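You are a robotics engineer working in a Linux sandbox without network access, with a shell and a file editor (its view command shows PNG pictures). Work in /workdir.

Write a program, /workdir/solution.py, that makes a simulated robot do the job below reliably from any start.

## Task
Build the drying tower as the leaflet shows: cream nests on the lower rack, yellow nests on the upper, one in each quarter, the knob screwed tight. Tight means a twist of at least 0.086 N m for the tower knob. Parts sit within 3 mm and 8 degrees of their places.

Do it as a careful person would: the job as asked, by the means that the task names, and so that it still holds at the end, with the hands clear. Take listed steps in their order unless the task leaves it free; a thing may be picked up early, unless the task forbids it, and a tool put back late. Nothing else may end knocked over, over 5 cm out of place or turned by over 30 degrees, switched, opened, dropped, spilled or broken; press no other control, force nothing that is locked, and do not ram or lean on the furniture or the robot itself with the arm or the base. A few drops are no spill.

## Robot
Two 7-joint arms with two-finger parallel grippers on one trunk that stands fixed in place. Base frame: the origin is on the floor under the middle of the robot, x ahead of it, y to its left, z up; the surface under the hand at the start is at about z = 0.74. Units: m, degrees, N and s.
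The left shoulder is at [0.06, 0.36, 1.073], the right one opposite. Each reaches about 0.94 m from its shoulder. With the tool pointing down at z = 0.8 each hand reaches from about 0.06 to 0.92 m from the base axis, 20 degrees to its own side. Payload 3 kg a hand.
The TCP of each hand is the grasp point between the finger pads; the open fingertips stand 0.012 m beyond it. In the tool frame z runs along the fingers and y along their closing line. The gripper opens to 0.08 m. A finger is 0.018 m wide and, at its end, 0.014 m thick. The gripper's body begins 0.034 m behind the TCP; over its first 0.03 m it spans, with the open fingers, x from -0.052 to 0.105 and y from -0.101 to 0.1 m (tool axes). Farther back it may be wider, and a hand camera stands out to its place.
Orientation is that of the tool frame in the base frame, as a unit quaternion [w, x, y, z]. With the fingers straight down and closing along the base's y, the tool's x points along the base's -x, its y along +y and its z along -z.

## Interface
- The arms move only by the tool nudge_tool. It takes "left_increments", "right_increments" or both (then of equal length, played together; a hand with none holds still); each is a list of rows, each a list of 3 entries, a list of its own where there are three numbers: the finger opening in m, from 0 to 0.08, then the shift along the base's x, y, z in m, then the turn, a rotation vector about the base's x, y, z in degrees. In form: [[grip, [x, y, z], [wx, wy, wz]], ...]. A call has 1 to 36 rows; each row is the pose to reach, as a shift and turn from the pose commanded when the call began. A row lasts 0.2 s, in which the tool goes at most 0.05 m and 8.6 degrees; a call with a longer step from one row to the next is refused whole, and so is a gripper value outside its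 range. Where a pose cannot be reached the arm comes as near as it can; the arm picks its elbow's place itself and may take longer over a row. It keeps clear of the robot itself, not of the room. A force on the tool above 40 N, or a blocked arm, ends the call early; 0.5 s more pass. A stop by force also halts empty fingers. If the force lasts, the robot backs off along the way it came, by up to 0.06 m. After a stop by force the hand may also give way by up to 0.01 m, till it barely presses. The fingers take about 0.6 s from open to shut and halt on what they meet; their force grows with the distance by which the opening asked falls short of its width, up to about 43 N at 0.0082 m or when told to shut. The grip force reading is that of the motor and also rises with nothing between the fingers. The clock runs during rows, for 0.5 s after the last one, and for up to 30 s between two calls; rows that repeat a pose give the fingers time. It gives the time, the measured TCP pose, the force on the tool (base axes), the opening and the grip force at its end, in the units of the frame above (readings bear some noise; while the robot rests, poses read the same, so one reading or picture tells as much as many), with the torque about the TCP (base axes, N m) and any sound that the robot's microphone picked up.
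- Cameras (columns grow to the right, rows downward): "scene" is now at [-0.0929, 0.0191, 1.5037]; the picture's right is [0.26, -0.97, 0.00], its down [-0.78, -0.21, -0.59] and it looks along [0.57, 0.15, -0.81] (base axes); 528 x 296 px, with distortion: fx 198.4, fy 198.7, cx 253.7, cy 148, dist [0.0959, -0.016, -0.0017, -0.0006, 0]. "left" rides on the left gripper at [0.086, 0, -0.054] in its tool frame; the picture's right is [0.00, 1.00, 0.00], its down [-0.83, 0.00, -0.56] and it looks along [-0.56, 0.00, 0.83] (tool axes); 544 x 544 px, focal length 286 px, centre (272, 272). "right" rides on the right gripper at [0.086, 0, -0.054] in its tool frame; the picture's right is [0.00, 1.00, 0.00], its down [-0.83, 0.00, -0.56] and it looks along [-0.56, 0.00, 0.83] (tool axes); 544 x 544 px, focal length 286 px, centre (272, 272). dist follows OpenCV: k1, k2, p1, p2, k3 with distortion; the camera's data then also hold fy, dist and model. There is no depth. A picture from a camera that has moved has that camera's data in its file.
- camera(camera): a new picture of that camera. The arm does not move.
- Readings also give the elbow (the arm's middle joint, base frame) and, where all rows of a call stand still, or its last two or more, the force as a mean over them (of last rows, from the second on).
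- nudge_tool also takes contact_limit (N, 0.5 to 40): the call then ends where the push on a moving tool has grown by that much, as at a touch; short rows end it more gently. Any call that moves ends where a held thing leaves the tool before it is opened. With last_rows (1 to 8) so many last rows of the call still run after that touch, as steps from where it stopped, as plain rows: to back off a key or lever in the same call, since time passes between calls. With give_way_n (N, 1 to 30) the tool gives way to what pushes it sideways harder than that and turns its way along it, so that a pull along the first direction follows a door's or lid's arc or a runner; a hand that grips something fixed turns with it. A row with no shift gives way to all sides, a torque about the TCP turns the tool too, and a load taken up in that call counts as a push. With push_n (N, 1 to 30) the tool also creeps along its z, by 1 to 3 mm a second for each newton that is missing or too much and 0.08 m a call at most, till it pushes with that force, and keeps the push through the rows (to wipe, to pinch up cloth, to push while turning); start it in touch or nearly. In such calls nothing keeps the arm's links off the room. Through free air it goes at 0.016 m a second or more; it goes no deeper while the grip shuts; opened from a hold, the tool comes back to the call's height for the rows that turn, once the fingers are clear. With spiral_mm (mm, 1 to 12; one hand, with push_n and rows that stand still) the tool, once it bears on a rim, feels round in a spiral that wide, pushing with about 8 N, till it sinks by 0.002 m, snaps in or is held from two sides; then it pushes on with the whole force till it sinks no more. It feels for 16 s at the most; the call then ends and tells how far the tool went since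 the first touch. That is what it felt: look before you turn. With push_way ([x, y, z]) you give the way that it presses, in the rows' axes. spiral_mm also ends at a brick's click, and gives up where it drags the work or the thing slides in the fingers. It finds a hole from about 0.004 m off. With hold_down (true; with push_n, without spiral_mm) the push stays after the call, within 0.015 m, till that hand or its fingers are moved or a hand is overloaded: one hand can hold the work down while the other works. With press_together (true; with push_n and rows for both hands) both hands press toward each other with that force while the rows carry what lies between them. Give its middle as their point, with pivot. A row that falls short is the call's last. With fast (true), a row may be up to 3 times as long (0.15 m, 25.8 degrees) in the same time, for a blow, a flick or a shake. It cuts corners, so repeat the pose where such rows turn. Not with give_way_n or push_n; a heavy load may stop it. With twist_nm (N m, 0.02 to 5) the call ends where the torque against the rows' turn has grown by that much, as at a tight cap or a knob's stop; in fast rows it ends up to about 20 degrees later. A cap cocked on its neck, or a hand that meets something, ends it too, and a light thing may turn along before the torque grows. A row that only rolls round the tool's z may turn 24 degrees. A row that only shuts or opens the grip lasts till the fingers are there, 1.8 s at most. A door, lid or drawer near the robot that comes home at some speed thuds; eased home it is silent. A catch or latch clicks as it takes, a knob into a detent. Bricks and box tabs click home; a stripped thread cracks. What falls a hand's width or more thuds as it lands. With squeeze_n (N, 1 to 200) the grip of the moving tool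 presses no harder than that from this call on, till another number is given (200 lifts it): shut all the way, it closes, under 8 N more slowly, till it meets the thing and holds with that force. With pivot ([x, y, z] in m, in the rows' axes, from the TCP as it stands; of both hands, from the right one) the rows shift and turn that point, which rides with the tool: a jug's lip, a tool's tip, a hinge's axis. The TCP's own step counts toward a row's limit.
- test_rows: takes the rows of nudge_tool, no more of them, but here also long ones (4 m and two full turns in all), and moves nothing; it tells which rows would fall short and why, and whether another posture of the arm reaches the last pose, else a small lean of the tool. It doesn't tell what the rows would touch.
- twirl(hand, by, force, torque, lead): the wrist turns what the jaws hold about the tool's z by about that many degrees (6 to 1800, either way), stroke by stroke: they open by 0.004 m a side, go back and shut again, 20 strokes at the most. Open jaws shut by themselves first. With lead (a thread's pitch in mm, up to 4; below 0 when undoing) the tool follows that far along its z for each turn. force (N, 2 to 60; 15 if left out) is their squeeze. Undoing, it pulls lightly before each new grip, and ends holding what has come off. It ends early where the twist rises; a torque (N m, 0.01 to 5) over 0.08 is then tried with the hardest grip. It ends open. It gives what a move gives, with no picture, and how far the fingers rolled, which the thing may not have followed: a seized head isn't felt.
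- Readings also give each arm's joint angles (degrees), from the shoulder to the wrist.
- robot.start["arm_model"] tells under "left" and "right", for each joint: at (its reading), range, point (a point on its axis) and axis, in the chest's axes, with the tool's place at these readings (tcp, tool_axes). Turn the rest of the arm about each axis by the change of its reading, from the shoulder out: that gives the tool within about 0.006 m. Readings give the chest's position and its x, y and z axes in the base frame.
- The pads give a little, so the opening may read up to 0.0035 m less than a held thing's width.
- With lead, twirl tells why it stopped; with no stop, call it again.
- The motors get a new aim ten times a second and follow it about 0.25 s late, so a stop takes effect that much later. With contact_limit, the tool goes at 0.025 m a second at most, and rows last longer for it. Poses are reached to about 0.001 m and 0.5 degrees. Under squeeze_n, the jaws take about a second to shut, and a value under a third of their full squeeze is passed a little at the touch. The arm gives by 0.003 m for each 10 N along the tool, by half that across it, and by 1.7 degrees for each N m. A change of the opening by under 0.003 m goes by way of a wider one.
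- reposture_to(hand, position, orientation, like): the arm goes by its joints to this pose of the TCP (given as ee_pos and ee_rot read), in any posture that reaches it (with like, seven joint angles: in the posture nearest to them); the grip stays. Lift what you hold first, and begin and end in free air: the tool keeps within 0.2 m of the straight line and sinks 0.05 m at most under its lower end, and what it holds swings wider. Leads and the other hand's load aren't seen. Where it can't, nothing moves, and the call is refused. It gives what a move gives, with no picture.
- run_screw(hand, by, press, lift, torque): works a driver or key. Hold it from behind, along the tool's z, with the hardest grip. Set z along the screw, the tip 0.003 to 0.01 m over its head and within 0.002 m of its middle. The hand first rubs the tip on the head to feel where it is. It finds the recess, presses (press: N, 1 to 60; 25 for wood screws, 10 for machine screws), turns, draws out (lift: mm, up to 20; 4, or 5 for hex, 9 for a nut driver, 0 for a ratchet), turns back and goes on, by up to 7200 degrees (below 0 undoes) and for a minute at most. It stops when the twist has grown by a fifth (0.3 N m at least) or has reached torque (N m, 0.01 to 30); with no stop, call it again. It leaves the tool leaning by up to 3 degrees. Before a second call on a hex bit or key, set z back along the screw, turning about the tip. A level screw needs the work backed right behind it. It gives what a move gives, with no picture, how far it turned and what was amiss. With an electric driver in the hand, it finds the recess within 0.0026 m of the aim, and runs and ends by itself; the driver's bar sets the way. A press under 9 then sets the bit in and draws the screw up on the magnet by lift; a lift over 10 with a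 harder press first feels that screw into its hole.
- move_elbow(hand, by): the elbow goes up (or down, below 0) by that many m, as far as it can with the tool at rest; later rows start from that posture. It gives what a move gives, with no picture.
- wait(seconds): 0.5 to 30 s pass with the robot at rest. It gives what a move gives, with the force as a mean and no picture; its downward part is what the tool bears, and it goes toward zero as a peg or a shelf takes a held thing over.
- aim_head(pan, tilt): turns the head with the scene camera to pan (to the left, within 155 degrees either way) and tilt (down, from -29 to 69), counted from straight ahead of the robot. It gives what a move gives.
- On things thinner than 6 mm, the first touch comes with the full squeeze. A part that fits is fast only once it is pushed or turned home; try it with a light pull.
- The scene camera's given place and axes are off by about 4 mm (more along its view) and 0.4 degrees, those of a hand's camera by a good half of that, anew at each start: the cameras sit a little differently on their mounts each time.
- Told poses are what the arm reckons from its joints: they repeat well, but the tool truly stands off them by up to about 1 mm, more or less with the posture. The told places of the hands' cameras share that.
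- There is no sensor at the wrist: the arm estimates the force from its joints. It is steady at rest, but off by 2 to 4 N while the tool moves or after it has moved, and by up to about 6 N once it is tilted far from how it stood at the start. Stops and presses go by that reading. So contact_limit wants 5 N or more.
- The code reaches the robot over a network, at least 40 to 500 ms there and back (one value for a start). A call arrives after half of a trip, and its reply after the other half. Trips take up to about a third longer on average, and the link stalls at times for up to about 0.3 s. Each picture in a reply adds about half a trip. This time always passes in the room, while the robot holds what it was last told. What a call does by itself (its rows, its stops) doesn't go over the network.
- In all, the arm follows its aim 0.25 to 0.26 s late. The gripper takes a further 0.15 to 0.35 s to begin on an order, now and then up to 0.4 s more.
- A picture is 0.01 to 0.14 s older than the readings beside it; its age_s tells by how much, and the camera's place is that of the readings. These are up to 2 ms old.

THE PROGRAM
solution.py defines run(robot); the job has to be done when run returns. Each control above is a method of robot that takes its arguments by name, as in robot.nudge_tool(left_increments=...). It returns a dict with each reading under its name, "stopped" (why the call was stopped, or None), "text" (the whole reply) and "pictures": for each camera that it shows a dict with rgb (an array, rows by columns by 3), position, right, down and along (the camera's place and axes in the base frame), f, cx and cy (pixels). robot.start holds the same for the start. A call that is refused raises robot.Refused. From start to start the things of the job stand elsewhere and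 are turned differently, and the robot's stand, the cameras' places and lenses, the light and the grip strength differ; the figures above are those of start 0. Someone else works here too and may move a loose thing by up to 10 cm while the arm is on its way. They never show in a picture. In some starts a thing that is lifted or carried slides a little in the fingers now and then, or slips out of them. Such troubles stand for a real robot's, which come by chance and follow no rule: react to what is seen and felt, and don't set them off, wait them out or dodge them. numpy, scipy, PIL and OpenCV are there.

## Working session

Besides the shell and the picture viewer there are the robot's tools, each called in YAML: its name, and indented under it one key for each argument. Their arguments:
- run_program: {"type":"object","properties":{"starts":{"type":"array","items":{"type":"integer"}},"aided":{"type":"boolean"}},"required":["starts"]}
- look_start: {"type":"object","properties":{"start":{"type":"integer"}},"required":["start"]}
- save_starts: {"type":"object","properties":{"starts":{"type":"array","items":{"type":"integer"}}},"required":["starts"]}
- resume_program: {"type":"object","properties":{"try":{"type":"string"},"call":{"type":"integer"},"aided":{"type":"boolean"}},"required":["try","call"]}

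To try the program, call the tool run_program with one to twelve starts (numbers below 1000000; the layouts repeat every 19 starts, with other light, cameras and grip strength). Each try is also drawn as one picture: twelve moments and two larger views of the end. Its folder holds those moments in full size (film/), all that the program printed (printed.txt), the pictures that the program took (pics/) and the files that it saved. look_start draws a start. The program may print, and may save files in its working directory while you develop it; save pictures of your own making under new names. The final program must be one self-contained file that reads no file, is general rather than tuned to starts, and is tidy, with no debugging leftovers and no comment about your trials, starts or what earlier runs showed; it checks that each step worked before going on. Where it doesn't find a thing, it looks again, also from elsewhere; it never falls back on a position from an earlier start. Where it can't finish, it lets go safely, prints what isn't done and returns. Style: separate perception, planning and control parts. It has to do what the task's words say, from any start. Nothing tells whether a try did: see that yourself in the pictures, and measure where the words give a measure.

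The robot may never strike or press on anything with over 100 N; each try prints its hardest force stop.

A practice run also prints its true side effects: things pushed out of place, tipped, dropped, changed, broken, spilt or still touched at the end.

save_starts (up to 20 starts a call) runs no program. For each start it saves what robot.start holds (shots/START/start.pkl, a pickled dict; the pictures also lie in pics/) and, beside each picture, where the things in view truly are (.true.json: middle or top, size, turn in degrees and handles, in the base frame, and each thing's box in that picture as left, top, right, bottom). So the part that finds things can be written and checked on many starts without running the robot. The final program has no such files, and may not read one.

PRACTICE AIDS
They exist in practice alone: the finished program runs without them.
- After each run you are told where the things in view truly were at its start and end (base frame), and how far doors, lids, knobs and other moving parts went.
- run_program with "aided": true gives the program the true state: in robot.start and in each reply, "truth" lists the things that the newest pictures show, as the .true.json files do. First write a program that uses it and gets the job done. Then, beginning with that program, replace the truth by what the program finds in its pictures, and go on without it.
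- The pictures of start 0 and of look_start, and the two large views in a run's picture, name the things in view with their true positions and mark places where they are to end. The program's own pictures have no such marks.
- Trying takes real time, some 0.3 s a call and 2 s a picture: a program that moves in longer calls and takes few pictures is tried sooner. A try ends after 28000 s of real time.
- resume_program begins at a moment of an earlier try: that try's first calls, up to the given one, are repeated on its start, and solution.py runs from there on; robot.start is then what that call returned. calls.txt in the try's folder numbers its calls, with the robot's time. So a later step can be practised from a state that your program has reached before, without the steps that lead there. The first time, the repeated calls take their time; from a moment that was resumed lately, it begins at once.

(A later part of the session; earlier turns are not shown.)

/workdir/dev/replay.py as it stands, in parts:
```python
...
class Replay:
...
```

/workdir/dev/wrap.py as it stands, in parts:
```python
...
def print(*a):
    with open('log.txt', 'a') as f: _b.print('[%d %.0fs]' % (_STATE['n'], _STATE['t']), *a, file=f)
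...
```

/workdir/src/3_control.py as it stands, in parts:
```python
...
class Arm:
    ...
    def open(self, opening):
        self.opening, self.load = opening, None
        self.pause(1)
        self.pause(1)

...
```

```bash
cd /workdir; cat src/3_control.py
```

```text
# ======================================================================================
# Control
# ======================================================================================

class Trouble(Exception):
    """A step did not go as planned: the robot has to let go, look round and plan anew."""


class Arm:
    """One arm with its gripper and camera."""

    def __init__(self, robot, hand):
        self.robot, self.hand = robot, hand
        self.reply = robot.start
        self.lens = Lens()
        self.opening = WIDE_OPEN      # as commanded
        self.load = None              # the part that it holds, in the tool's frame
        self.last_stop = None         # why a call last ended early

    def reading(self, name):
        return np.array(self.reply[f'{self.hand}_{name}'], float)

    @property
    def width(self):
        return float(self.reading('grip_width'))

    @property
    def rotation(self):
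        return Rotation.from_quat(np.roll(self.reading('ee_rot'), -1))

    @property
    def pose(self):
        pos, axes = self.reading('ee_pos'), self.rotation.as_matrix()
        about = bearing(self.hand, pos) + SIDE[self.hand] * self.reading('joint angles')[6]
        yaw = about + wrap(yaw_of(axes[:, 1]) - 90 - about)
        return np.r_[pos, yaw, np.degrees(np.arctan2(axes[:2, 2] @ heading(yaw), -axes[2, 2]))]

    @property
    def points(self):
        return hand_points(self.width, self.load)

    def to_tool(self, part):
        back = self.rotation.inv()
        return Part(part.kind, back.apply(part.pos - self.pose[:3]), back * part.rot)

    def from_tool(self, part):
        return Part(part.kind, self.rotation.apply(part.pos) + self.pose[:3], self.rotation * part.rot)

    def call(self, control, **arguments):
        try:
            self.reply = control(**arguments)
        except self.robot.Refused as refusal:
            raise Trouble(f'the {self.hand} arm refused: {str(refusal).strip()}') from None
        self.last_stop = self.reply['stopped'] or self.last_stop

    def send(self, shifts, turns, **options):
        """Plays rows. Returns whether they ran to their end."""
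        rows = [[self.opening, shift.tolist(), spin.tolist()] for shift, spin in zip(shifts, turns)]
        self.call(self.robot.nudge_tool, **{f'{self.hand}_increments': rows}, **options)
        return not self.reply['stopped']

    def pause(self, rows, **options):
        self.send(np.zeros((rows, 3)), np.zeros((rows, 3)), **options)

    def play(self, poses, **options):
        for first in range(0, len(poses), 20):
            batch = poses[first:first + 20]
            turns = (orientation(batch) * self.rotation.inv()).as_rotvec(degrees=True)
            ended = self.send(batch[:, :3] - self.pose[:3], turns, **options)
            if self.load is not None:
                self.check_hold(wait=not ended)
            if not ended:
                return False
            if np.linalg.norm(self.pose[:3] - batch[-1, :3]) > 0.008 or np.abs(self.pose - batch[-1])[3:].max() > 4:
                raise Trouble(f'the {self.hand} hand fell short of its goal')
        return True

    def move(self, waypoints, step=0.04):
        """Goes through free air, coming to rest at each waypoint."""
        legs = in_steps([self.pose] + list(waypoints), step, 7.5)
        if not self.play(np.concatenate([np.vstack([leg, leg[-1], leg[-1]]) for leg in legs])):
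            raise Trouble(f'the {self.hand} hand was stopped: {self.last_stop}')

    def twisted_for(self, pose):
        """Whether the elbow is, or on the way to this pose would get, too far from straight up."""
        joints = self.reading('joint angles')
        drift = np.abs(joints - easy_joints(self.hand, self.pose))[[0, 2]].max()
        return drift + abs(wrist_turn(self.hand, pose) - wrist_turn(self.hand, self.pose)) / 4 > 42

    def reposture(self, pose):
        """Goes to a pose in free air by the joints, and has the elbow up there."""
        self.call(self.robot.reposture_to, hand=self.hand, position=pose[:3].tolist(),
                  orientation=np.roll(orientation(pose).as_quat(), 1).tolist(),
                  like=easy_joints(self.hand, pose).tolist())

    def feel_to(self, pose, force=6, step=0.005):
        """Goes slowly to a pose. Returns False if it touched something on the way."""
        return self.play(in_steps([self.pose, pose], step, 2)[0], contact_limit=force)

    def feel_round(self):
        """Rubs the load on what it has met till its hole slips over it."""
        self.pause(3, push_n=5, spiral_mm=4)
        self.check_hold(wait=True)

    def line_up(self, pose):
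        """Goes to a pose nearby, as exactly as the arm can."""
        for _ in range(3):
            self.move([pose], step=0.015)
            if apart(self.pose, pose) < 0.0005:
                break

    def rise(self, by):
        self.move([raised(self.pose, by)], step=0.015)

    def shut(self, kind):
        """Grips, and checks by the fingers' distance that the part is between them."""
        self.opening = 0.0
        self.pause(1, squeeze_n=kind.squeeze)
        self.pause(2)
        if abs(self.width - kind.width) > 0.004:
            width = self.width
            self.open(kind.opening)
            raise Trouble(f'the fingers shut to {width * 1000:.0f} mm, not on the {kind.name}')

    def open(self, opening):
        self.opening, self.load = opening, None
        self.pause(1)
        self.pause(1)

    def put_straight_down(self):
        """Lowers the load onto whatever is under it, and lets it go."""
        self.feel_to(raised(self.pose, TABLE - self.from_tool(self.load).span[0]), force=5)
        self.open(self.load.kind.opening)

    def check_hold(self, wait):
        if wait:
            self.pause(3)
        if self.width < self.load.kind.width - 0.006:
            name, self.load = self.load.kind.name, None
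            raise Trouble(f'the {name} slipped out of the fingers')

    def screw(self, turns, twist):
        """Screws in strokes for so many turns at most, and ends open. Returns whether the twist was reached."""
        self.load = None
        for _ in range(turns // 3):
            self.call(self.robot.twirl, hand=self.hand, by=1080, force=15, torque=twist, lead=THREAD_PITCH_MM)
            self.opening = min(max(self.width, KNOB.opening), WIDE_OPEN)
            if self.reply['stopped']:
                return 'rose to the torque' in self.reply['stopped']
        return False

    def look(self):
        picture = self.robot.camera(camera=self.hand)['pictures'][self.hand]
        return View(picture, self.lens, self.pose[:3], self.width)
```

```bash
cd /workdir; cat src/4_job.py
```

```text
# ======================================================================================
# The job
# ======================================================================================

NEST_TOLERANCE = 0.0017
MAX_TROUBLES, MAX_STEPS = 12, 80

# Rounds of places to look from, each as x, y toward the hand's own side, and yaw.
OVERVIEWS = (((0.38, 0.22, 0), (0.66, 0.22, 0)),
             ((0.52, 0.10, 0), (0.55, 0.30, -80), (0.62, 0.20, -160)),
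             ((0.45, 0.34, 0), (0.55, 0.05, 70), (0.72, 0.10, 0)))


class Builder:
    def __init__(self, robot):
        self.arms = {hand: Arm(robot, hand) for hand in SIDE}
        self.world = World()
        self.calibrated = False
        self.in_doubt = True          # whether the robot has to look round before it goes on
        self.just_surveyed = False
        self.taken_from = None        # where the part in the hand was picked up

    # ---- Getting about ----

    def follow_route(self, arm, pose):
        if self.world.room is None:
            arm.move([raised(arm.pose, max(HIGH - arm.pose[2], 0)), pose])
        else:
            arm.move(route(self.world, arm.hand, arm.pose, pose, arm.points))

    def travel(self, arm, pose):
        """Goes to a pose by a clear way. An empty arm that would twist up is straightened high over the table."""
        pose = unwound(arm.hand, pose)
        if arm.load is None and arm.twisted_for(pose):
            self.follow_route(arm, staging(arm.hand, arm.pose))
            arm.reposture(staging(arm.hand, pose))
        self.follow_route(arm, pose)

    def park(self, arm):
        goal = parking(arm.hand)
        if np.abs(arm.pose - goal)[:3].max() > 0.01:
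            self.travel(arm, goal)

    def take_turn(self, hand):
        """Gives the table to one arm."""
        for arm in self.arms.values():
            if arm.hand != hand:
                self.park(arm)
        return self.arms[hand]

    def look_from(self, hand, pose, opening):
        arm = self.take_turn(hand)
        arm.opening = opening
        self.travel(arm, pose)
        return arm.look()

    # ---- Looking round ----

    def overview(self, stations):
        """Pictures from high up, by both hands."""
        return [self.look_from(hand, np.array([x, 0.08 + side * y, HIGH + 0.02, side * yaw, 0]), WIDE_OPEN)
                for hand, side in SIDE.items() for x, y, yaw in stations]

    def calibrate(self):
        """Learns how each camera sits on its hand. Returns the pictures taken for it."""
        views = self.overview(OVERVIEWS[0])
        for arm in self.arms.values():
            arm.lens.paint = measure_paint([view for view in views if view.lens is arm.lens])
        self.world.room = Room(views, [])
        for hand in reversed(SIDE):
            pose, close = calibration_pose(self.world.room, hand), []
            for twist in np.array([130, 45, -45, -130]) * SIDE[hand]:
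                pose[3] += twist - wrist_turn(hand, pose)
                close.append(self.look_from(hand, pose, WIDE_OPEN))
            if calibrate(close + [view for view in views if view.lens is close[0].lens]) > 0.5:
                print(f'The {hand} camera could not be checked against the table.')
            views += close
        self.calibrated = True
        return views

    def find_tower(self, views):
        """Returns whether the tower's deck was seen; if not, the tower is taken to be where it was."""
        world = self.world
        kind, base = (world.deck.kind, world.deck.pos[2]) if world.tower else (FOOT, TABLE)
        sightings = [sighting for view in views for sighting in detect(kind, view, base)
                     if not world.tower or apart(sighting.part.pos, world.deck.pos) < 0.13]
        for deck in confirmed(sightings, views, [])[:1]:
            world.tower = world.tower or [deck]
            world.move_tower(deck)
            return True
        return False

    def take_stock(self, views):
        """Finds the tower, and the loose parts that stand on the table or in a rack. Returns whether the deck shows."""
        world = self.world
        stood, world.loose = [part for part in world.loose if stands_on_table(part)], []

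        def surely_upright(part):
            """From high up, a spacer or knob that has fallen over looks much like one that stands."""
            unmoved = any(old.kind is part.kind and apart(old.pos, part.pos) < 0.006 for old in stood)
            return part.kind not in (SPACER, KNOB) or world.open_room is None or unmoved

        deck_shows = self.find_tower(views)
        if deck_shows:
            world.tower = [part for part in world.tower if part not in world.deck_nests]
        if world.tower:
            for kind in world.lost:
                world.admit(filter(surely_upright, find_on_table(kind, views, world.tower + [world.rod])))
            for rack in [part for part in [world.deck] + world.loose if part.kind is RACK]:
                for kind in (kind for kind in world.lost if kind in NESTS):
                    world.admit(find_in_rack(kind, rack, views, [world.rod]))
            world.room = Room(views, world.parts)
        return deck_shows

    def find_fallen(self, views, deck_shows):
        """Looks from near by wherever the colour of a lost part shows. A deck that does not may be under a rack."""
        world = self.world

        def known():
            return [part for part in world.parts if deck_shows or part is not world.deck]

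        for kind in world.lost:
            for spot in likely_spots(kind, views, known(), world.open_room):
                choices = [close_viewpoints(world, kind, spot, hand) for hand in SIDE]
                if kind in world.lost and any(choices):
                    options = min(filter(None, choices), key=lambda options: options[0].cost + options[1].cost)
                    close = [self.look_from(option.hand, option.pose, WIDE_OPEN) for option in options]
                    part = find_any_way_up(kind, spot, close, known())
                    if part is not None:
                        world.admit([settled(world, part)])
                        world.room = Room(views + close, world.parts)

    def survey(self, views):
        """Takes stock from these pictures, and from more as long as a part is lost."""
        world = self.world
        for stations in (*OVERVIEWS[1:], None):
            deck_shows = self.take_stock(views)
            if world.lost and world.open_room:
                self.find_fallen(views, deck_shows)
            if not stations or not world.lost or any(part.kind is RACK for part in astray(world)):
                break
            views = views + self.overview(stations)
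        if not world.tower:
            raise Trouble('the foot is not to be seen')
        if not world.lost:
            world.open_room = world.room
        deck_clear = not any(world.on_deck(part) for part in astray(world))
        for part in sorted(world.loose, key=lambda part: part.kind not in NESTS):
            if part.kind is world.deck_colour and world.on_deck(part) and deck_clear:
                self.inspect_nest(part, SIDE)
            elif part.kind is not KNOB and is_seated(world, part):
                world.add_to_tower(part)
        self.in_doubt, self.just_surveyed = False, True

    # ---- Checks on the way ----

    def locate_tower(self, view, covers=()):
        world, expected = self.world, replace(self.world.deck)
        guesses = expected, with_spokes(expected, view)
        sighting = max((fit(guess, view, covers=[world.rod, *covers]) for guess in guesses), key=quality)
        if sighting.good:
            world.move_tower(sighting.part)
        if not (sighting.good and sighting.bears_out(expected, 0.014)):
            raise Trouble('the tower is not where it was')

    def check_nests(self, view, covers=()):
        for nest in self.world.deck_nests:
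            sighting = fit(nest, view, covers=[self.world.rod, *covers])
            if sighting.seen > 0.8 and not sighting.bears_out(nest, 0.005):
                raise Trouble(f'a {nest.kind.name} has left its place')

    def check_round(self, view, part, reach):
        if not self.just_surveyed and self.world.room.strangers(view, self.world.parts, part.xy, reach):
            raise Trouble(f'something new lies by the {part.kind.name}')

    def check_load(self, arm, view):
        """Follows a part that has slid down between the fingers."""
        held = arm.from_tool(arm.load)
        sighting = fit(held, view, covers=[self.world.rod], moves=0.4 * UP_AND_DOWN)
        if sighting.match > 0.6 and abs(sighting.part.pos[2] - held.pos[2]) > 0.002:
            arm.load = arm.to_tool(sighting.part)

    # ---- Picking up and setting down ----

    def reach_for(self, part, option):
        """Brings the open fingers round a part, correcting its place on the way."""
        world, arm, kind, planned = self.world, self.arms[option.hand], part.kind, replace(part)
        view = self.look_from(arm.hand, raised(option.pose, HOVER), opening_for(part))
        covers = [] if kind is FOOT or (kind is KNOB and world.on_rod(part)) else [world.rod]
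        sighting = fit(part, view, covers=covers)
        if world.on_deck(part) and kind is not RACK and sighting.seen < 0.6:
            self.locate_tower(view)
        elif sighting.bears_out(part, 0.014):
            part.pos, part.rot = sighting.part.pos, sighting.part.rot
        else:
            raise Trouble(f'the {kind.name} is not where it was')
        self.check_round(view, part, kind.radius + 0.04)
        pose = option.pose + np.r_[part.xy - planned.xy, 0, wrap(part.yaw - planned.yaw), 0]
        arm.move([raised(pose, 0.035)], step=0.015)
        if not arm.feel_to(pose):
            raise Trouble(f'the hand touched something on its way to the {kind.name}')
        if stands_on_table(part):
            sighting = fit(part, arm.look(), covers=covers)
            if sighting.match < 0.3 or apart(sighting.part.pos, part.pos) > 0.006:
                raise Trouble(f'the {kind.name} has moved')
        return arm

    def pick(self, part, option, lift=HOVER):
        arm = self.reach_for(part, option)
        arm.shut(part.kind)
        arm.load = min(map(arm.to_tool, either_end_up(part)), key=tilt_left)
        arm.load.pos[1] = 0
        self.taken_from = part.pos
        if part.kind is not FOOT:
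            self.world.loose.remove(part)
        arm.rise(max(lift, ROD_TIP + 0.02 - part.pos[2]) if self.world.on_rod(part) else lift)
        return arm

    def lower_onto_table(self, arm, spot, yaw, regardless):
        """Returns whether the load got down to the table there; unless regardless, it is lifted again if not."""
        world, kind = self.world, arm.load.kind
        self.travel(arm, raised(poses_holding(arm.load, spot, [yaw])[0], HOVER))
        view = arm.look()
        self.check_load(arm, view)
        in_view = world.parts + [arm.from_tool(arm.load)]
        if regardless or not world.room.strangers(view, in_view, spot[:2], kind.radius + 0.015):
            pose = unwound(arm.hand, poses_holding(arm.load, spot, [yaw])[0])
            arm.feel_to(raised(pose, 0.0015 if kind in NESTS else -0.002), force=5)
            if regardless or arm.pose[2] < pose[2] + 0.007:
                return True
            arm.rise(HOVER)
        return False

    def set_down(self, arm, site, takers):
        """Stands the held part on a free place on the table. Returns it as it is seen there."""
        world, kind, taken = self.world, arm.load.kind, []
        for last_try in (False, False, False, True):
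            option = resting_place(world, arm.hand, arm.load, self.taken_from, site, takers, taken)
            pose = option.pose if option else arm.pose
            taken.append(at_height(pose[:3] + orientation(pose).apply(arm.load.pos), TABLE))
            if self.lower_onto_table(arm, taken[-1], pose[3], regardless=last_try or not option):
                break
        part = Part(kind, taken[-1], turn(arm.from_tool(arm.load).yaw))
        arm.open(kind.opening)
        arm.rise(HOVER)
        sighting = fit(part, arm.look(), covers=[world.rod])
        if not (sighting.good and sighting.bears_out(part, 0.014)):
            raise Trouble(f'the {kind.name} does not stand where it was set down')
        return sighting.part

    def move_foot(self, site):
        world = self.world
        foot = world.tower[0]
        options = [grasp(world, foot, hand, leans=(0,)) for hand in SIDE]
        option = best(option for option in options if option and reaches(option.hand, np.r_[site, option.pose[2:]]))
        if option is None:
            raise Trouble('neither hand can move the foot')
        arm = self.pick(foot, option, lift=0.007)
        if not arm.feel_to(np.r_[arm.pose[:2] + site - foot.xy, arm.pose[2:]], force=9):
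            print('The foot met something on its way.')
        arm.feel_to(raised(arm.pose, -0.006), force=8)
        foot.pos = at_height(arm.from_tool(arm.load).pos, TABLE)
        arm.open(FOOT.opening)
        arm.rise(HOVER)
        self.locate_tower(arm.look())

    # ---- Adding to the tower ----

    def bring_over(self, arm, yaw, height):
        """Carries the load to this height over its seat, and measures both again there."""
        kind = arm.load.kind
        self.travel(arm, poses_holding(arm.load, at_height(seat(self.world, kind, yaw).pos, height), [yaw])[0])
        view = arm.look()
        self.check_load(arm, view)
        if kind is not RACK:
            self.locate_tower(view, [arm.from_tool(arm.load)])
        return seat(self.world, kind, yaw)

    def lay_nest(self, arm, yaw):
        world, kind = self.world, arm.load.kind
        target = self.bring_over(arm, yaw, world.deck.pos[2] + HOVER)
        pose = poses_holding(arm.load, target.pos + UP * 0.001, [yaw_of(target.xy - world.deck.xy)])[0]
        pose = unwound(arm.hand, pose)
        pose[2] = max(pose[2], grip_point(target)[2])
        arm.line_up(raised(pose, 0.02))
        arm.feel_to(pose, force=5)
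        if arm.pose[2] > pose[2] + 0.004:
            raise Trouble(f'something is in the way of the {kind.name}')
        arm.open(NEST_OPENING_IN_RACK)
        arm.rise(HOVER)
        world.loose.append(target)
        self.inspect_nest(target, [arm.hand])

    def inspect_nest(self, nest, hands):
        """Measures a nest on the tower from near by, and counts it as done if it lies in its place."""
        world, errors = self.world, []
        choices = [nest_viewpoints(world, nest, hand, self.arms[hand].pose[3]) for hand in hands]
        if not any(choices):
            raise Trouble(f'the {nest.kind.name} cannot be seen from near by')
        for option in min(filter(None, choices), key=lambda options: options[0].cost - 5 * len(options)):
            view = self.look_from(option.hand, option.pose, NEST_OPENING_IN_RACK)
            self.locate_tower(view)
            sighting = fit(nest, view, covers=[world.rod])
            if not sighting.bears_out(nest, 0.014):
                raise Trouble(f'the {nest.kind.name} does not lie flat in its quarter')
            place = seat(world, nest.kind, yaw_of(nest.xy - world.deck.xy)).pos
            errors.append(sighting.part.pos - place)
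            nest.pos = place + np.mean(errors, axis=0)
        miss = np.linalg.norm(np.mean(errors, axis=0))
        print(f'A {nest.kind.name} lies {miss * 1000:.1f} mm from its place.')
        if miss < NEST_TOLERANCE:
            world.add_to_tower(nest)

    def meet_rod(self, arm, yaw, lead_in):
        """Gets the load's hole over the rod's tip, by lead_in if it can. Returns how far it is on."""
        world = self.world
        target = self.bring_over(arm, yaw, ROD_TIP + 0.02)
        touch = unwound(arm.hand, poses_holding(arm.load, at_height(target.xy, ROD_TIP), [yaw])[0])
        arm.line_up(raised(touch, 0.004))
        arm.feel_to(raised(touch, -lead_in - 0.002), force=5, step=0.0015)
        if arm.pose[2] > touch[2] - lead_in:
            arm.feel_round()
            world.shift_tower(arm.from_tool(arm.load).xy)
        return touch[2] - arm.pose[2]

    def slide_on(self, arm, yaw):
        world, kind = self.world, arm.load.kind
        if self.meet_rod(arm, yaw, lead_in=0.007) < 0.007:
            raise Trouble(f'the {kind.name} missed the rod')
        way = min(arm.from_tool(arm.load).pos[2] - world.stack_top + 0.002, arm.pose[2] - LOWEST_OVER_ROD)
        arm.feel_to(raised(arm.pose, -way), force=5)
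        held = arm.from_tool(arm.load)
        if kind is RACK and held.pos[2] < ROD_TIP - 0.03 and not rod_shows(held, arm.look()):
            raise Trouble('the rack missed the rod')
        arm.open(kind.opening)
        arm.rise(ROD_TIP + 0.04 - arm.pose[2])
        target = replace(seat(world, kind), rot=turn(held.yaw))
        if kind is RACK:
            sighting = fit(target, arm.look(), covers=[world.rod], moves=MOVES[[0, 1, 2, 5]])
        else:
            sighting = fit(target, arm.look(), moves=UP_AND_DOWN)
        if not (sighting.bears_out(target, 0.006) and is_seated(world, sighting.part)):
            raise Trouble(f'the {kind.name} is not seated')
        world.add_to_tower(sighting.part)

    def tighten(self, arm):
        """Screws home the knob, which is on the rod and between the fingers."""
        world = self.world
        tight = arm.screw(15, TIGHT_TWIST)
        world.shift_tower(arm.pose)
        arm.open(KNOB.opening)
        arm.rise(HOVER)
        other_sides = close_viewpoints(world, KNOB, seat(world, KNOB).middle, arm.hand)
        for pose in [arm.pose] + [option.pose for option in other_sides] if tight else ():
            view = self.look_from(arm.hand, pose, KNOB.opening)
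            self.locate_tower(view, [seat(world, KNOB)])
            knob = seat(world, KNOB)
            sighting = fit(knob, view, moves=UP_AND_DOWN)
            if sighting.bears_out(knob, 0.003):
                world.add_to_tower(knob)
                return self.check_nests(view, [knob])
        raise Trouble('the knob is not screwed home')

    # ---- The order of things ----

    def move_aside(self, parts, site):
        """Stands the first of these parts that a hand can take on the table. Returns whether there was one."""
        for part in parts:
            option = best(grasp(self.world, part, hand) for hand in SIDE)
            if option:
                print(f'Moving a {part.kind.name} aside.')
                put = self.set_down(self.pick(part, option), site, list(SIDE))
                if stands_on_table(part):
                    self.world.loose.append(put)
                else:      # it takes a closer look to tell whether a fallen part stands again
                    self.in_doubt = True
                return True
        return False

    def make_room(self):
        """Does one thing that the next rack has to wait for. Returns False if there is none."""
        world = self.world
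        site = choose_site(world) if len(world.tower) == 1 else world.deck.xy
        if self.move_aside(in_the_way(world, site), site):
            return True
        if apart(site, world.deck.pos) > 0:
            print('Moving the foot to where both hands can work on it.')
            self.move_foot(site)
            return True
        return False

    def look_ahead(self, place):
        """A rack in the hand hides the tower, so the hand looks at the tower first."""
        view = self.look_from(place.hand, raised(place.pose, ROD_TIP + 0.03 - place.pose[2]), RACK.opening)
        self.locate_tower(view)
        self.check_nests(view)
        self.check_round(view, self.world.deck, RACK.radius + 0.02)

    def add_next(self):
        world, kind = self.world, self.world.next_kind
        part, option = next_grasp(world)
        if part is None:
            raise Trouble(f'no {kind.name} can be reached')
        if kind is KNOB and world.on_rod(part):
            arm = self.reach_for(part, option)
            world.loose.remove(part)
            return self.tighten(arm)
        place = placing(world, kind, option.hand) if kind is RACK else None
        if place:
            self.look_ahead(place)
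        arm = self.pick(part, option)
        place = place or placing(world, kind, arm.hand, arm.pose[3])
        if place is None or option.pose[4] != 0:
            print(f'Bringing a {kind.name} nearer.')
            takers = [hand for hand in SIDE if placing(world, kind, hand)] or list(SIDE)
            world.loose.append(self.set_down(arm, world.deck.xy, takers))
        elif kind in NESTS:
            self.lay_nest(arm, place.pose[3])
        elif kind is KNOB:
            if self.meet_rod(arm, place.pose[3], lead_in=0.004) < 0.001:
                raise Trouble('the knob missed the rod')
            self.tighten(arm)
        else:
            self.slide_on(arm, place.pose[3])

    def step(self):
        world = self.world
        tidied = self.move_aside(astray(world), world.deck.xy) or (world.next_kind is RACK and self.make_room())
        if not tidied:
            self.add_next()
        self.just_surveyed = False

    def let_go(self):
        """Sets down what a hand still holds, and takes both hands out of the way."""
        world = self.world
        for arm in sorted(self.arms.values(), key=lambda arm: arm.pose[2]):
            if arm.opening == 0 and (arm.load is None or arm.load.kind is FOOT):
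                arm.open(min(arm.width + 0.02, WIDE_OPEN))
            over_tower = world.tower and apart(arm.pose, world.deck.pos) < 0.1
            clear = ROD_TIP + 0.055 if over_tower else TABLE + 0.065
            if arm.pose[2] < clear - 0.005:
                arm.rise(clear - arm.pose[2])
            try:
                if arm.load is not None:
                    self.set_down(arm, world.deck.xy, list(SIDE))
            finally:
                if arm.load is not None:
                    arm.put_straight_down()
            self.park(arm)

    def note(self, trouble):
        print(f'Trouble: {trouble}.')
        arm = min(self.arms.values(), key=lambda arm: arm.pose[2])
        self.world.setbacks.append((arm.hand, arm.pose))
        self.in_doubt = True

    def build(self):
        for _ in range(MAX_STEPS):
            try:
                if not self.calibrated:
                    self.survey(self.calibrate())
                elif self.in_doubt:
                    self.let_go()
                    self.survey(self.overview(OVERVIEWS[0]))
                if self.world.next_kind is None:
                    return
                self.step()
            except Trouble as trouble:
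                self.note(trouble)
                if len(self.world.setbacks) > MAX_TROUBLES:
                    return

    def finish(self):
        for _ in range(3):
            try:
                return self.let_go()
            except Trouble as trouble:
                self.note(trouble)


def run(robot):
    builder = Builder(robot)
    builder.build()
    builder.finish()
    left = [kind.name for kind in builder.world.missing]
    print(f'Not done: {", ".join(left)}.' if left else 'The tower is built and its knob is tight.')
```

```bash
cd /workdir; cat dev/trace.py | head -40; tail -32 runs/019_start40/calls.txt | cut -c1-400
```

```text
import sys
exec(open('/workdir/dev/replay.py').read())
R=Replay('runs/'+sys.argv[1]); a,b=int(sys.argv[2]),int(sys.argv[3]); word=sys.argv[4] if len(sys.argv)>4 else None
for i in range(a,min(b+1,len(R.L))):
    n,kw,r=R.L[i]
    h=kw.get('camera') or kw.get('hand') or ('left' if 'left_increments' in kw else 'right')
    m=R.last_move(i); tcp=np.array(m[h+'_ee_pos']); rot=Rotation.from_quat(np.roll(m[h+'_ee_rot'],-1))
    s=f"{i} {n[:5]} {h[0]} "
    if n!='camera': s+=f"{tcp} yaw {yaw_of(rot.as_matrix()[:,1])-90:.1f} w {m[h+'_grip_width']:.4f} ff {m[h+'_finger_force']} F {m[h+'_force']} rows {len(kw.get(h+'_increments',[]))} {[(k,v) for k,v in kw.items() if 'incr' not in k]} {(r['stopped'] or '')[:60]}"
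    elif word:
        T=[t for t in r.get('truth',[]) if word in t['name']]
        if T:
            t=min(T,key=lambda t:np.linalg.norm(t['centre']-tcp)); s+=f"    truth {t['centre']} yaw {t['yaw']} tilt {t['tilt']} size {t['size']} in tool {(rot.inv().apply(t['centre']-tcp)*1000).round(1)}"
    print(s)
324 800.1 s nudge_tool
325 801.4 s nudge_tool
326 802.8 s nudge_tool
327 804.0 s nudge_tool
328 804.9 s nudge_tool
329 806.7 s nudge_tool
330 808.9 s nudge_tool
331 809.0 s camera
332 814.9 s nudge_tool
333 815.8 s nudge_tool
334 815.9 s camera
335 817.5 s nudge_tool
336 819.5 s nudge_tool
337 819.6 s camera
338 822.0 s nudge_tool
339 823.0 s nudge_tool
340 824.9 s nudge_tool
341 829.6 s nudge_tool
342 830.4 s nudge_tool
343 830.5 s camera
344 833.4 s nudge_tool
345 834.6 s nudge_tool
346 835.5 s nudge_tool
347 837.3 s nudge_tool
348 837.4 s camera
349 838.4 s nudge_tool
350 839.3 s nudge_tool
351 840.3 s nudge_tool
352 841.1 s nudge_tool
353 842.0 s nudge_tool
354 842.9 s nudge_tool
355 843.8 s nudge_tool
```

```bash
cd /workdir; cat dev/replay.py dev/wrap.py dev/x_drop.py dev/show.py
```

```text
"""Offline replay: R = Replay(folder); feeds recorded replies to the current source."""
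import pickle,glob,json,cv2,numpy as np,sys,builtins
SRC=''.join(open(f).read() for f in sorted(glob.glob('/workdir/src/[0-4]_*.py')))
exec(compile(SRC,'solution_src','exec'))
class End(BaseException): pass
class Replay:
    class Refused(Exception): pass
    def __init__(s,folder,upto=10**9):
        s.folder=folder; s.L=pickle.load(open(folder+'/calls.pkl','rb')); s.i=0; s.upto=upto
        files=[f for f in sorted(glob.glob(folder+'/pics/*.png'),key=lambda f:int(f.split('/')[-1].split('_')[0])) if not f.split('/')[-1].startswith('000_')]
        cams=[i for i,c in enumerate(s.L) if c[0]=='camera']
        s.pic=dict(zip(cams,files)); s.start=s.L[0][2]
    def reply(s,i):
        r=dict(s.L[i][2])
        if i in s.pic:
            (c,p),=r['pictures'].items(); r['pictures']={c:dict(p,rgb=cv2.imread(s.pic[i])[...,::-1].copy())}
        return r
    def last_move(s,i):
        while 'time_s' not in s.L[i][2] or 'left_ee_pos' not in s.L[i][2]: i-=1
        return s.L[i][2]
    def view(s,i,lenses):
        r=s.reply(i); (c,p),=r['pictures'].items(); m=s.last_move(i)
        v=View(p,lenses[c],np.array(m[c+'_ee_pos']),m[c+'_grip_width']); v.truth=r.get('truth'); v.rgb=p['rgb']; v.hand=c; v.call=i; v.reading=m; return v
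    def lenses(s):
        try: return {h:Lens(*x) for h,x in pickle.load(open(s.folder+'/lens.pkl','rb')).items()}
        except FileNotFoundError: pass
        L={'left':Lens(),'right':Lens()}; V=[s.view(i,L) for i in sorted(s.pic)[:12]]
        for h in L: calibrate([v for v in V[4:]+V[:4] if v.hand==h])
        pickle.dump({h:(l.mount,l.paint) for h,l in L.items()},open(s.folder+'/lens.pkl','wb')); return L
    def __getattr__(s,name):
        def call(**kw):
            s.i+=1
            if s.i>=len(s.L) or s.i>s.upto or s.L[s.i][0]!=name: builtins.print('END at',s.i,name); raise End
            return s.reply(s.i)
        return call
def kind_of(n):
    for k,w in((CREAM,'cream st'),(YELLOW,'yellow st'),(SPACER,'bamboo spacer'),(KNOB,'tower knob'),(FOOT,'tower foot'),(RACK,'pink mesh')):
        if w in n: return k
def true_parts(truth):
    out=[]
    for t in truth or []:
        k=kind_of(t['name'])
        if k: c=np.array(t['centre']); out.append(Part(k,c-UP*(0.0555 if k is FOOT else k.height/2),turn(t['yaw'])))
    return out
def outline(im,part,view,col,sc=1):
    px=np.indices(view.clear.shape)[::-1].reshape(2,-1).T
    m=(off_colour(part,view,view.rays(px))<0).reshape(view.clear.shape).astype(np.uint8)
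    for c in cv2.findContours(m,cv2.RETR_LIST,cv2.CHAIN_APPROX_NONE)[0]: cv2.polylines(im,[(c*sc+sc//2).astype(np.int32)],True,col,1)


# ---------------- development wrapper ----------------
import pickle as _pk, builtins as _b, time as _t, traceback as _tb
_LOG = []; _STATE = {'t': 0, 'n': 0}
def print(*a):
    with open('log.txt', 'a') as f: _b.print('[%d %.0fs]' % (_STATE['n'], _STATE['t']), *a, file=f)
class _Rec:
    def __init__(s, robot): s._r = robot; s.start = robot.start; s.Refused = robot.Refused; s._keep('start', {}, robot.start)
    def _keep(s, name, kw, r):
        q = {k: v for k, v in r.items() if k != 'pictures'}
        q['pictures'] = {c: {k: v for k, v in p.items() if k != 'rgb'} for c, p in (r.get('pictures') or {}).items()}
        _LOG.append((name, kw, q)); _STATE['n'] = len(_LOG) - 1; _STATE['t'] = r.get('time_s', _STATE['t'])
        if r.get('stopped') and 'as much as was asked' not in r['stopped']: print('STOPPED', name, r['stopped'])
    def __getattr__(s, name):
        def call(**kw):
            r = getattr(s._r, name)(**kw); s._keep(name, kw, r); return r
        return call
_run = run
def run(robot):
    t0 = _t.process_time()
    try: _run(_Rec(robot))
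    except Exception: print(_tb.format_exc())
    finally: _pk.dump(_LOG, open('calls.pkl', 'wb'))
    L = open('log.txt').read().splitlines()
    _b.print('troubles', sum('Trouble:' in l for l in L), '|', L[-1][:150], '| cpu %.0f' % (_t.process_time() - t0))
def _after(owner, name, say):
    inner = getattr(owner, name) if owner else globals()[name]
    def outer(*a, **k):
        r = inner(*a, **k); say(r, *a); return r
    setattr(owner, name, outer) if owner else globals().update({name: outer})
_after(Builder, 'take_stock', lambda r, b, *_: print('stock', [(p.kind.name[:3], *p.pos.round(3).tolist()) for p in b.world.loose], [k.name for k in b.world.lost]))
_after(None, 'find_any_way_up', lambda p, kind, spot, *_: print('fallen', kind.name, spot.round(3), p and (p.middle.round(4), p.axis.round(2))))
_after(Builder, 'meet_rod', lambda r, b, arm, *_: print(f'The {arm.load.kind.name} went {r * 1000:.1f} mm down the rod.'))
_after(Arm, 'feel_round', lambda *_: print('SPIRAL'))
# development only: lets parts go at random moments of their carry, to practise the recovery
MAX_TROUBLES = 10
_DUE = {}
_play = Arm.play
def _dropping_play(self, poses, **options):
    if not _DUE:
        rng = np.random.default_rng(int(abs(sum(self.robot.start['left_ee_pos']) + sum(self.robot.start['right_ee_pos'])) * 1e4) + _SALT)
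        for kind, n in _KINDS: _DUE[kind] = int(rng.uniform(2, n))
    kind = self.load and self.load.kind
    if kind in _DUE and not options and _DUE[kind] >= 0:
        if _DUE[kind] >= len(poses): _DUE[kind] -= len(poses)
        else:
            k = _DUE[kind]; _DUE[kind] = -1
            if k > 16: _play(self, poses[:k - 10]); poses = poses[k - 10:]; k = 10
            batch = np.vstack([poses, [poses[-1]] * 4])[:k + 3]
            turns = (orientation(batch) * self.rotation.inv()).as_rotvec(degrees=True)
            rows = [[0.0 if i < k else min(kind.width + 0.012, 0.08), s.tolist(), w.tolist()] for i, (s, w) in enumerate(zip(batch[:, :3] - self.pose[:3], turns))]
            self.call(self.robot.nudge_tool, **{f'{self.hand}_increments': rows})
            self.opening = rows[-1][0]; self.pause(3)
            print('INJECTED DROP', kind.name, self.pose.round(3))
            self.load = None
            raise Trouble(f'the {kind.name} was let go')
    return _play(self, poses, **options)
Arm.play = _dropping_play
_SALT = 0
_KINDS = [(CREAM, 100), (SPACER, 26), (RACK, 55), (YELLOW, 100), (KNOB, 26)]
"""show.py OUT word run:call ... : picture, shade of the kind, and fitted outline from the true place."""
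import sys
exec(open('/workdir/dev/replay.py').read())
KN={k.name.split()[0]:k for k in KINDS}
rows=[]
for a in sys.argv[2:]:
    f,c,w=a.split(':'); c=int(c); kind=KN[w]; R=Replay('/workdir/runs/'+f); L=R.lenses(); c=max(j for j in R.pic if j<=c); v=R.view(c,L); T=true_parts(v.truth)
    if not [t for t in T if t.kind is kind]: print(a,'no truth'); t=None
    else: t=min((t for t in T if t.kind is kind),key=lambda t:np.linalg.norm(t.pos-v.tcp))
    im=v.rgb[...,::-1].copy(); sh=np.repeat((v.shade(kind)*255).astype(np.uint8)[...,None],3,2); txt=f'{a[4:]} {v.hand}'
    if t:
        rod=[Part(ROD,at_height(q.pos,TABLE)) for q in T if q.kind is FOOT and apart(q.pos,t.pos)>.01]
        s=fit(t,v,covers=rod); outline(sh,s.part,v,(0,0,255)); txt+=' m%.2f s%.2f'%(s.match,s.seen)
        print(a,v.hand,v.tcp,'true',t.pos.round(3),'err',((s.part.pos-t.pos)*1000).round(1),'m%.2f s%.2f'%(s.match,s.seen),'paint',v.lens.paint.round(2))
    cv2.putText(im,txt,(3,18),0,.6,(0,255,255),2); rows.append(np.vstack([im,sh]))
im=np.hstack(rows); k=min(1,1800/im.shape[1]); cv2.imwrite(sys.argv[1],cv2.resize(im,None,fx=k,fy=k,interpolation=cv2.INTER_AREA))
```

```bash
cd /workdir; export OMP_NUM_THREADS=1 OPENBLAS_NUM_THREADS=1; python3 dev/trace.py 019_start40 331 356 cream | cut -c1-260; python3 - <<'E'
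exec(open('/workdir/dev/replay.py').read())
R=Replay('runs/019_start40')
for i in (338,340,341,342,344,345,346,347,349,350,351):
    n,kw,r=R.L[i]
    print(i,kw.get('right_increments',[[0]])[-1], r['right_joint angles'], r['right_elbow'], r['right_ee_rot'])
print(R.L[349][2]['text'])
print(R.L[350][2]['text'])
E
```

```text
331 camer r     truth [0.69, -0.099, 0.776] yaw -82.0 tilt 0 size [0.051, 0.051, 0.016] in tool [-0.7  0.1 62.2]
332 nudge r [ 0.3493 -0.2241  0.8076] yaw -80.0 w 0.0678 ff 0.0 F [-0.8, 0.5, 0.9] rows 20 [] 
333 nudge r [ 0.3492 -0.2241  0.8076] yaw -79.9 w 0.0678 ff 0.1 F [-0.4, 0.2, 0.6] rows 1 [] 
334 camer r     truth [0.349, -0.223, 0.748] yaw 168.0 tilt 0 size [0.051, 0.051, 0.016] in tool [13.5 -0.2 58.1]
335 nudge r [ 0.3487 -0.2232  0.7917] yaw -79.9 w 0.0678 ff 0.1 F [0.3, -0.7, 0.5] rows 4 [] 
336 nudge r [ 0.3493 -0.223   0.757 ] yaw -79.8 w 0.0678 ff 0.1 F [-1.0, 0.6, 0.9] rows 7 [('contact_limit', 6)] 
337 camer r     truth [0.349, -0.223, 0.748] yaw 168.0 tilt 0 size [0.051, 0.051, 0.016] in tool [ 1.9 -0.2  8.8]
338 nudge r [ 0.3492 -0.2228  0.7572] yaw -79.8 w 0.0506 ff 1.5 F [-0.9, 0.3, -0.1] rows 1 [('squeeze_n', 3)] 
339 nudge r [ 0.3492 -0.2228  0.7572] yaw -79.8 w 0.0506 ff 1.9 F [-0.9, 0.2, -0.1] rows 2 [] 
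340 nudge r [ 0.3494 -0.2218  0.8069] yaw -80.0 w 0.0506 ff 1.4 F [-0.1, 0.6, -0.8] rows 6 [] 
341 nudge r [ 0.3598 -0.1699  0.8077] yaw 39.9 w 0.0506 ff 1.9 F [-0.8, 0.7, -0.2] rows 20 [] 
342 nudge r [ 0.3608 -0.1702  0.8078] yaw 40.3 w 0.0506 ff 1.6 F [-1.6, 1.4, -0.3] rows 1 [] 
343 camer r     truth [0.36, -0.172, 0.798] yaw -72.0 tilt 0 size [0.051, 0.051, 0.016] in tool [ 3.8 -0.9  9.2]
344 nudge r [ 0.3599 -0.1696  0.7585] yaw 39.9 w 0.0506 ff 2.3 F [-2.3, 1.1, -0.8] rows 10 [('contact_limit', 5)] 
345 nudge r [ 0.36   -0.1696  0.7584] yaw 39.9 w 0.0676 ff 0.1 F [-2.0, 1.3, -0.4] rows 1 [] 
346 nudge r [ 0.36   -0.1696  0.7585] yaw 39.9 w 0.0676 ff 0.1 F [-1.9, 1.1, -0.5] rows 1 [] 
347 nudge r [ 0.3601 -0.1698  0.8087] yaw 39.9 w 0.0676 ff 0.1 F [-1.2, 0.1, -2.5] rows 6 [] 
348 camer r     truth [0.36, -0.171, 0.748] yaw -73.0 tilt 0 size [0.051, 0.051, 0.016] in tool [13.3 -0.8 59.2]
349 nudge r [ 0.3601 -0.17    0.8098] yaw 39.7 w 0.0676 ff 0.0 F [-1.5, -0.1, -2.6] rows 10 [] 
350 nudge r [ 0.361  -0.1699  0.8106] yaw 39.9 w 0.0676 ff 0.1 F [-1.9, 0.2, -3.4] rows 10 [] 
351 nudge r [ 0.3611 -0.1687  0.811 ] yaw 39.9 w 0.0676 ff 0.1 F [-1.4, -0.3, -2.8] rows 10 [] 
352 nudge r [ 0.3613 -0.1689  0.8118] yaw 39.7 w 0.0676 ff 0.0 F [-1.5, 0.5, -3.0] rows 10 [] 
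353 nudge r [ 0.3613 -0.1688  0.8131] yaw 39.7 w 0.0676 ff 0.1 F [-1.6, 0.8, -2.6] rows 10 [] 
354 nudge r [ 0.3625 -0.1677  0.8134] yaw 39.7 w 0.0676 ff 0.1 F [-2.6, 0.0, -2.0] rows 10 [] 
355 nudge r [ 0.3623 -0.1681  0.8144] yaw 39.7 w 0.0676 ff 0.1 F [-2.4, 0.0, -1.7] rows 10 [] 
338 [0.0, [0.0, 0.0, 0.0], [0.0, 0.0, 0.0]] [-103.2, -22.7, 145.4, 162.7, 29.5, 6.1, 93.9] [0.148, -0.1911, 1.3381] [0.077, 0.638, 0.763, -0.069]
340 [0.0, [0.0, 0.0, 0.050000000000000044], [0.07086491169191271, -0.3972481803610814, 1.0066586755327206e-06]] [-68.3, -18.2, 110.0, 165.8, 26.0, 15.8, 96.1] [0.0861, -0.2152, 1.3639] [0.08, 0.639, 0.762, -0.067]
341 [0.0, [0.010779738086306945, 0.05195081816192865, 0.000460772214076699], [0.039922041995651913, 0.13655336208155655, 119.9643931156981]] [-141.5, -10.5, 161.4, 165.3, -47.7, -9.8, 28.6] [0.1819, -0.2969, 1.3691] [0.098, -0.339, 0.935, 0.035]
342 [0.0, [0.0003797380863069244, 5.081816192864519e-05, -0.0003392277859233239], [-0.009847592345925646, 0.10050725803049992, 0.14798620402467305]] [-142.7, -10.5, 162.3, 165.1, -48.3, -9.7, 28.5] [0.183, -0.298, 1.3688] [0.098, -0.343, 0.934, 0.036]
344 [0.0, [-0.0006202619136930765, 0.0003508181619286399, -0.04893922778592341], [-0.0764570313339145, 0.08881120426749141, -0.3303945211917151]] [-124.2, -27.4, 146.4, 160.7, -48.8, -23.6, 35.1] [0.2141, -0.215, 1.322] [0.096, -0.339, 0.935, 0.036]
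345 [0.068, [0.0, 0.0, 0.0], [0.0, 0.0, 0.0]] [-124.1, -27.4, 146.3, 160.7, -48.8, -23.6, 35.1] [0.2141, -0.215, 1.322] [0.097, -0.339, 0.935, 0.036]
346 [0.068, [0.0, 0.0, 0.0], [0.0, 0.0, 0.0]] [-124.1, -27.4, 146.3, 160.7, -48.8, -23.6, 35.1] [0.2141, -0.215, 1.322] [0.097, -0.339, 0.935, 0.036]
347 [0.068, [0.0, 0.0, 0.050000000000000044], [-0.0683405412569594, -0.05709327073413294, -1.0832215848138454e-08]] [-144.3, -11.0, 161.7, 162.5, -63.2, -8.7, 41.9] [0.187, -0.3009, 1.368] [0.097, -0.339, 0.935, 0.035]
349 [0.068, [0.12222257926883379, 0.07746329415838782, 0.2513000000000001], [-7.573408080872585, 9.09998255135265, -0.0018709999961347172]] [-145.2, -10.7, 162.6, 162.7, -63.1, -8.4, 41.8] [0.1859, -0.3032, 1.369] [0.097, -0.338, 0.936, 0.035]
350 [0.068, [0.12234983263336463, 0.07746240653228678, 0.2502000000000001], [-7.557285570176495, 9.104165797959613, -0.0003073350370818721]] [-147.2, -10.4, 164.5, 162.7, -62.8, -8.0, 41.3] [0.1851, -0.3048, 1.37] [0.097, -0.339, 0.935, 0.035]
351 [0.068, [0.12174778885522192, 0.0768912114995936, 0.24940000000000007], [-7.573408080872581, 9.09998255135265, -0.0018709999961538347]] [-147.5, -10.2, 165.0, 162.7, -62.4, -7.9, 41.1] [0.185, -0.3058, 1.37] [0.098, -0.339, 0.935, 0.035]
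time_s: 838.4
left_ee_pos: [0.3805, 0.4391, 1.0602]
left_ee_rot: [-0.002, 0.0, 1.0, 0.003]
left_force: [1.8, -0.4, 0.9]
left_moment: [0.02, 0.26, 0.16]
left_grip_width: 0.0598
left_finger_force: 0.1
left_joint angles: [6.1, -41.3, -18.5, 156.2, -13.8, 64.4, -2.0]
left_elbow: [-0.0861, 0.4021, 1.3619]
right_ee_pos: [0.3601, -0.17, 0.8098]
right_ee_rot: [0.097, -0.338, 0.936, 0.035]
right_force: [-1.5, -0.1, -2.6]
right_moment: [0.23, -0.1, -0.32]
right_grip_width: 0.0676
right_finger_force: 0.0
right_joint angles: [-145.2, -10.7, 162.6, 162.7, -63.1, -8.4, 41.8]
right_elbow: [0.1859, -0.3032, 1.369]
right hand out of reach, approached as far as the arm can: row 1 (row 1: joint 3 at its end (1 is at the shoulder); short by 0.035 m and 1.0 degrees)
right joints allow a turn about the tool's z of: [100.0, -330.0]
chest position: [-0.0001, -0.0001, 1.073]
chest axes: [[1.0, 0.0, 0.0], [0.0, 1.0, 0.0], [0.0, 0.0, 1.0]]
head pan, tilt: [-1.9, 50.4]
time_s: 839.3
left_ee_pos: [0.3805, 0.4391, 1.0602]
left_ee_rot: [-0.002, 0.0, 1.0, 0.003]
left_force: [0.9, -0.4, 1.0]
left_moment: [0.0, 0.2, 0.14]
left_grip_width: 0.0598
left_finger_force: 0.1
left_joint angles: [6.1, -41.4, -18.5, 156.2, -13.8, 64.4, -2.0]
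left_elbow: [-0.0861, 0.4021, 1.3619]
right_ee_pos: [0.361, -0.1699, 0.8106]
right_ee_rot: [0.097, -0.339, 0.935, 0.035]
right_force: [-1.9, 0.2, -3.4]
right_moment: [0.17, -0.13, -0.45]
right_grip_width: 0.0676
right_finger_force: 0.1
right_joint angles: [-147.2, -10.4, 164.5, 162.7, -62.8, -8.0, 41.3]
right_elbow: [0.1851, -0.3048, 1.37]
right hand out of reach, approached as far as the arm can: row 1 (row 1: joint 3 at its end (1 is at the shoulder); short by 0.035 m and 2.0 degrees)
right joints allow a turn about the tool's z of: [100.0, -330.0]
chest position: [-0.0001, -0.0002, 1.073]
chest axes: [[1.0, 0.0, 0.0], [0.0, 1.0, 0.0001], [0.0, -0.0001, 1.0]]
head pan, tilt: [-1.9, 50.4]
```

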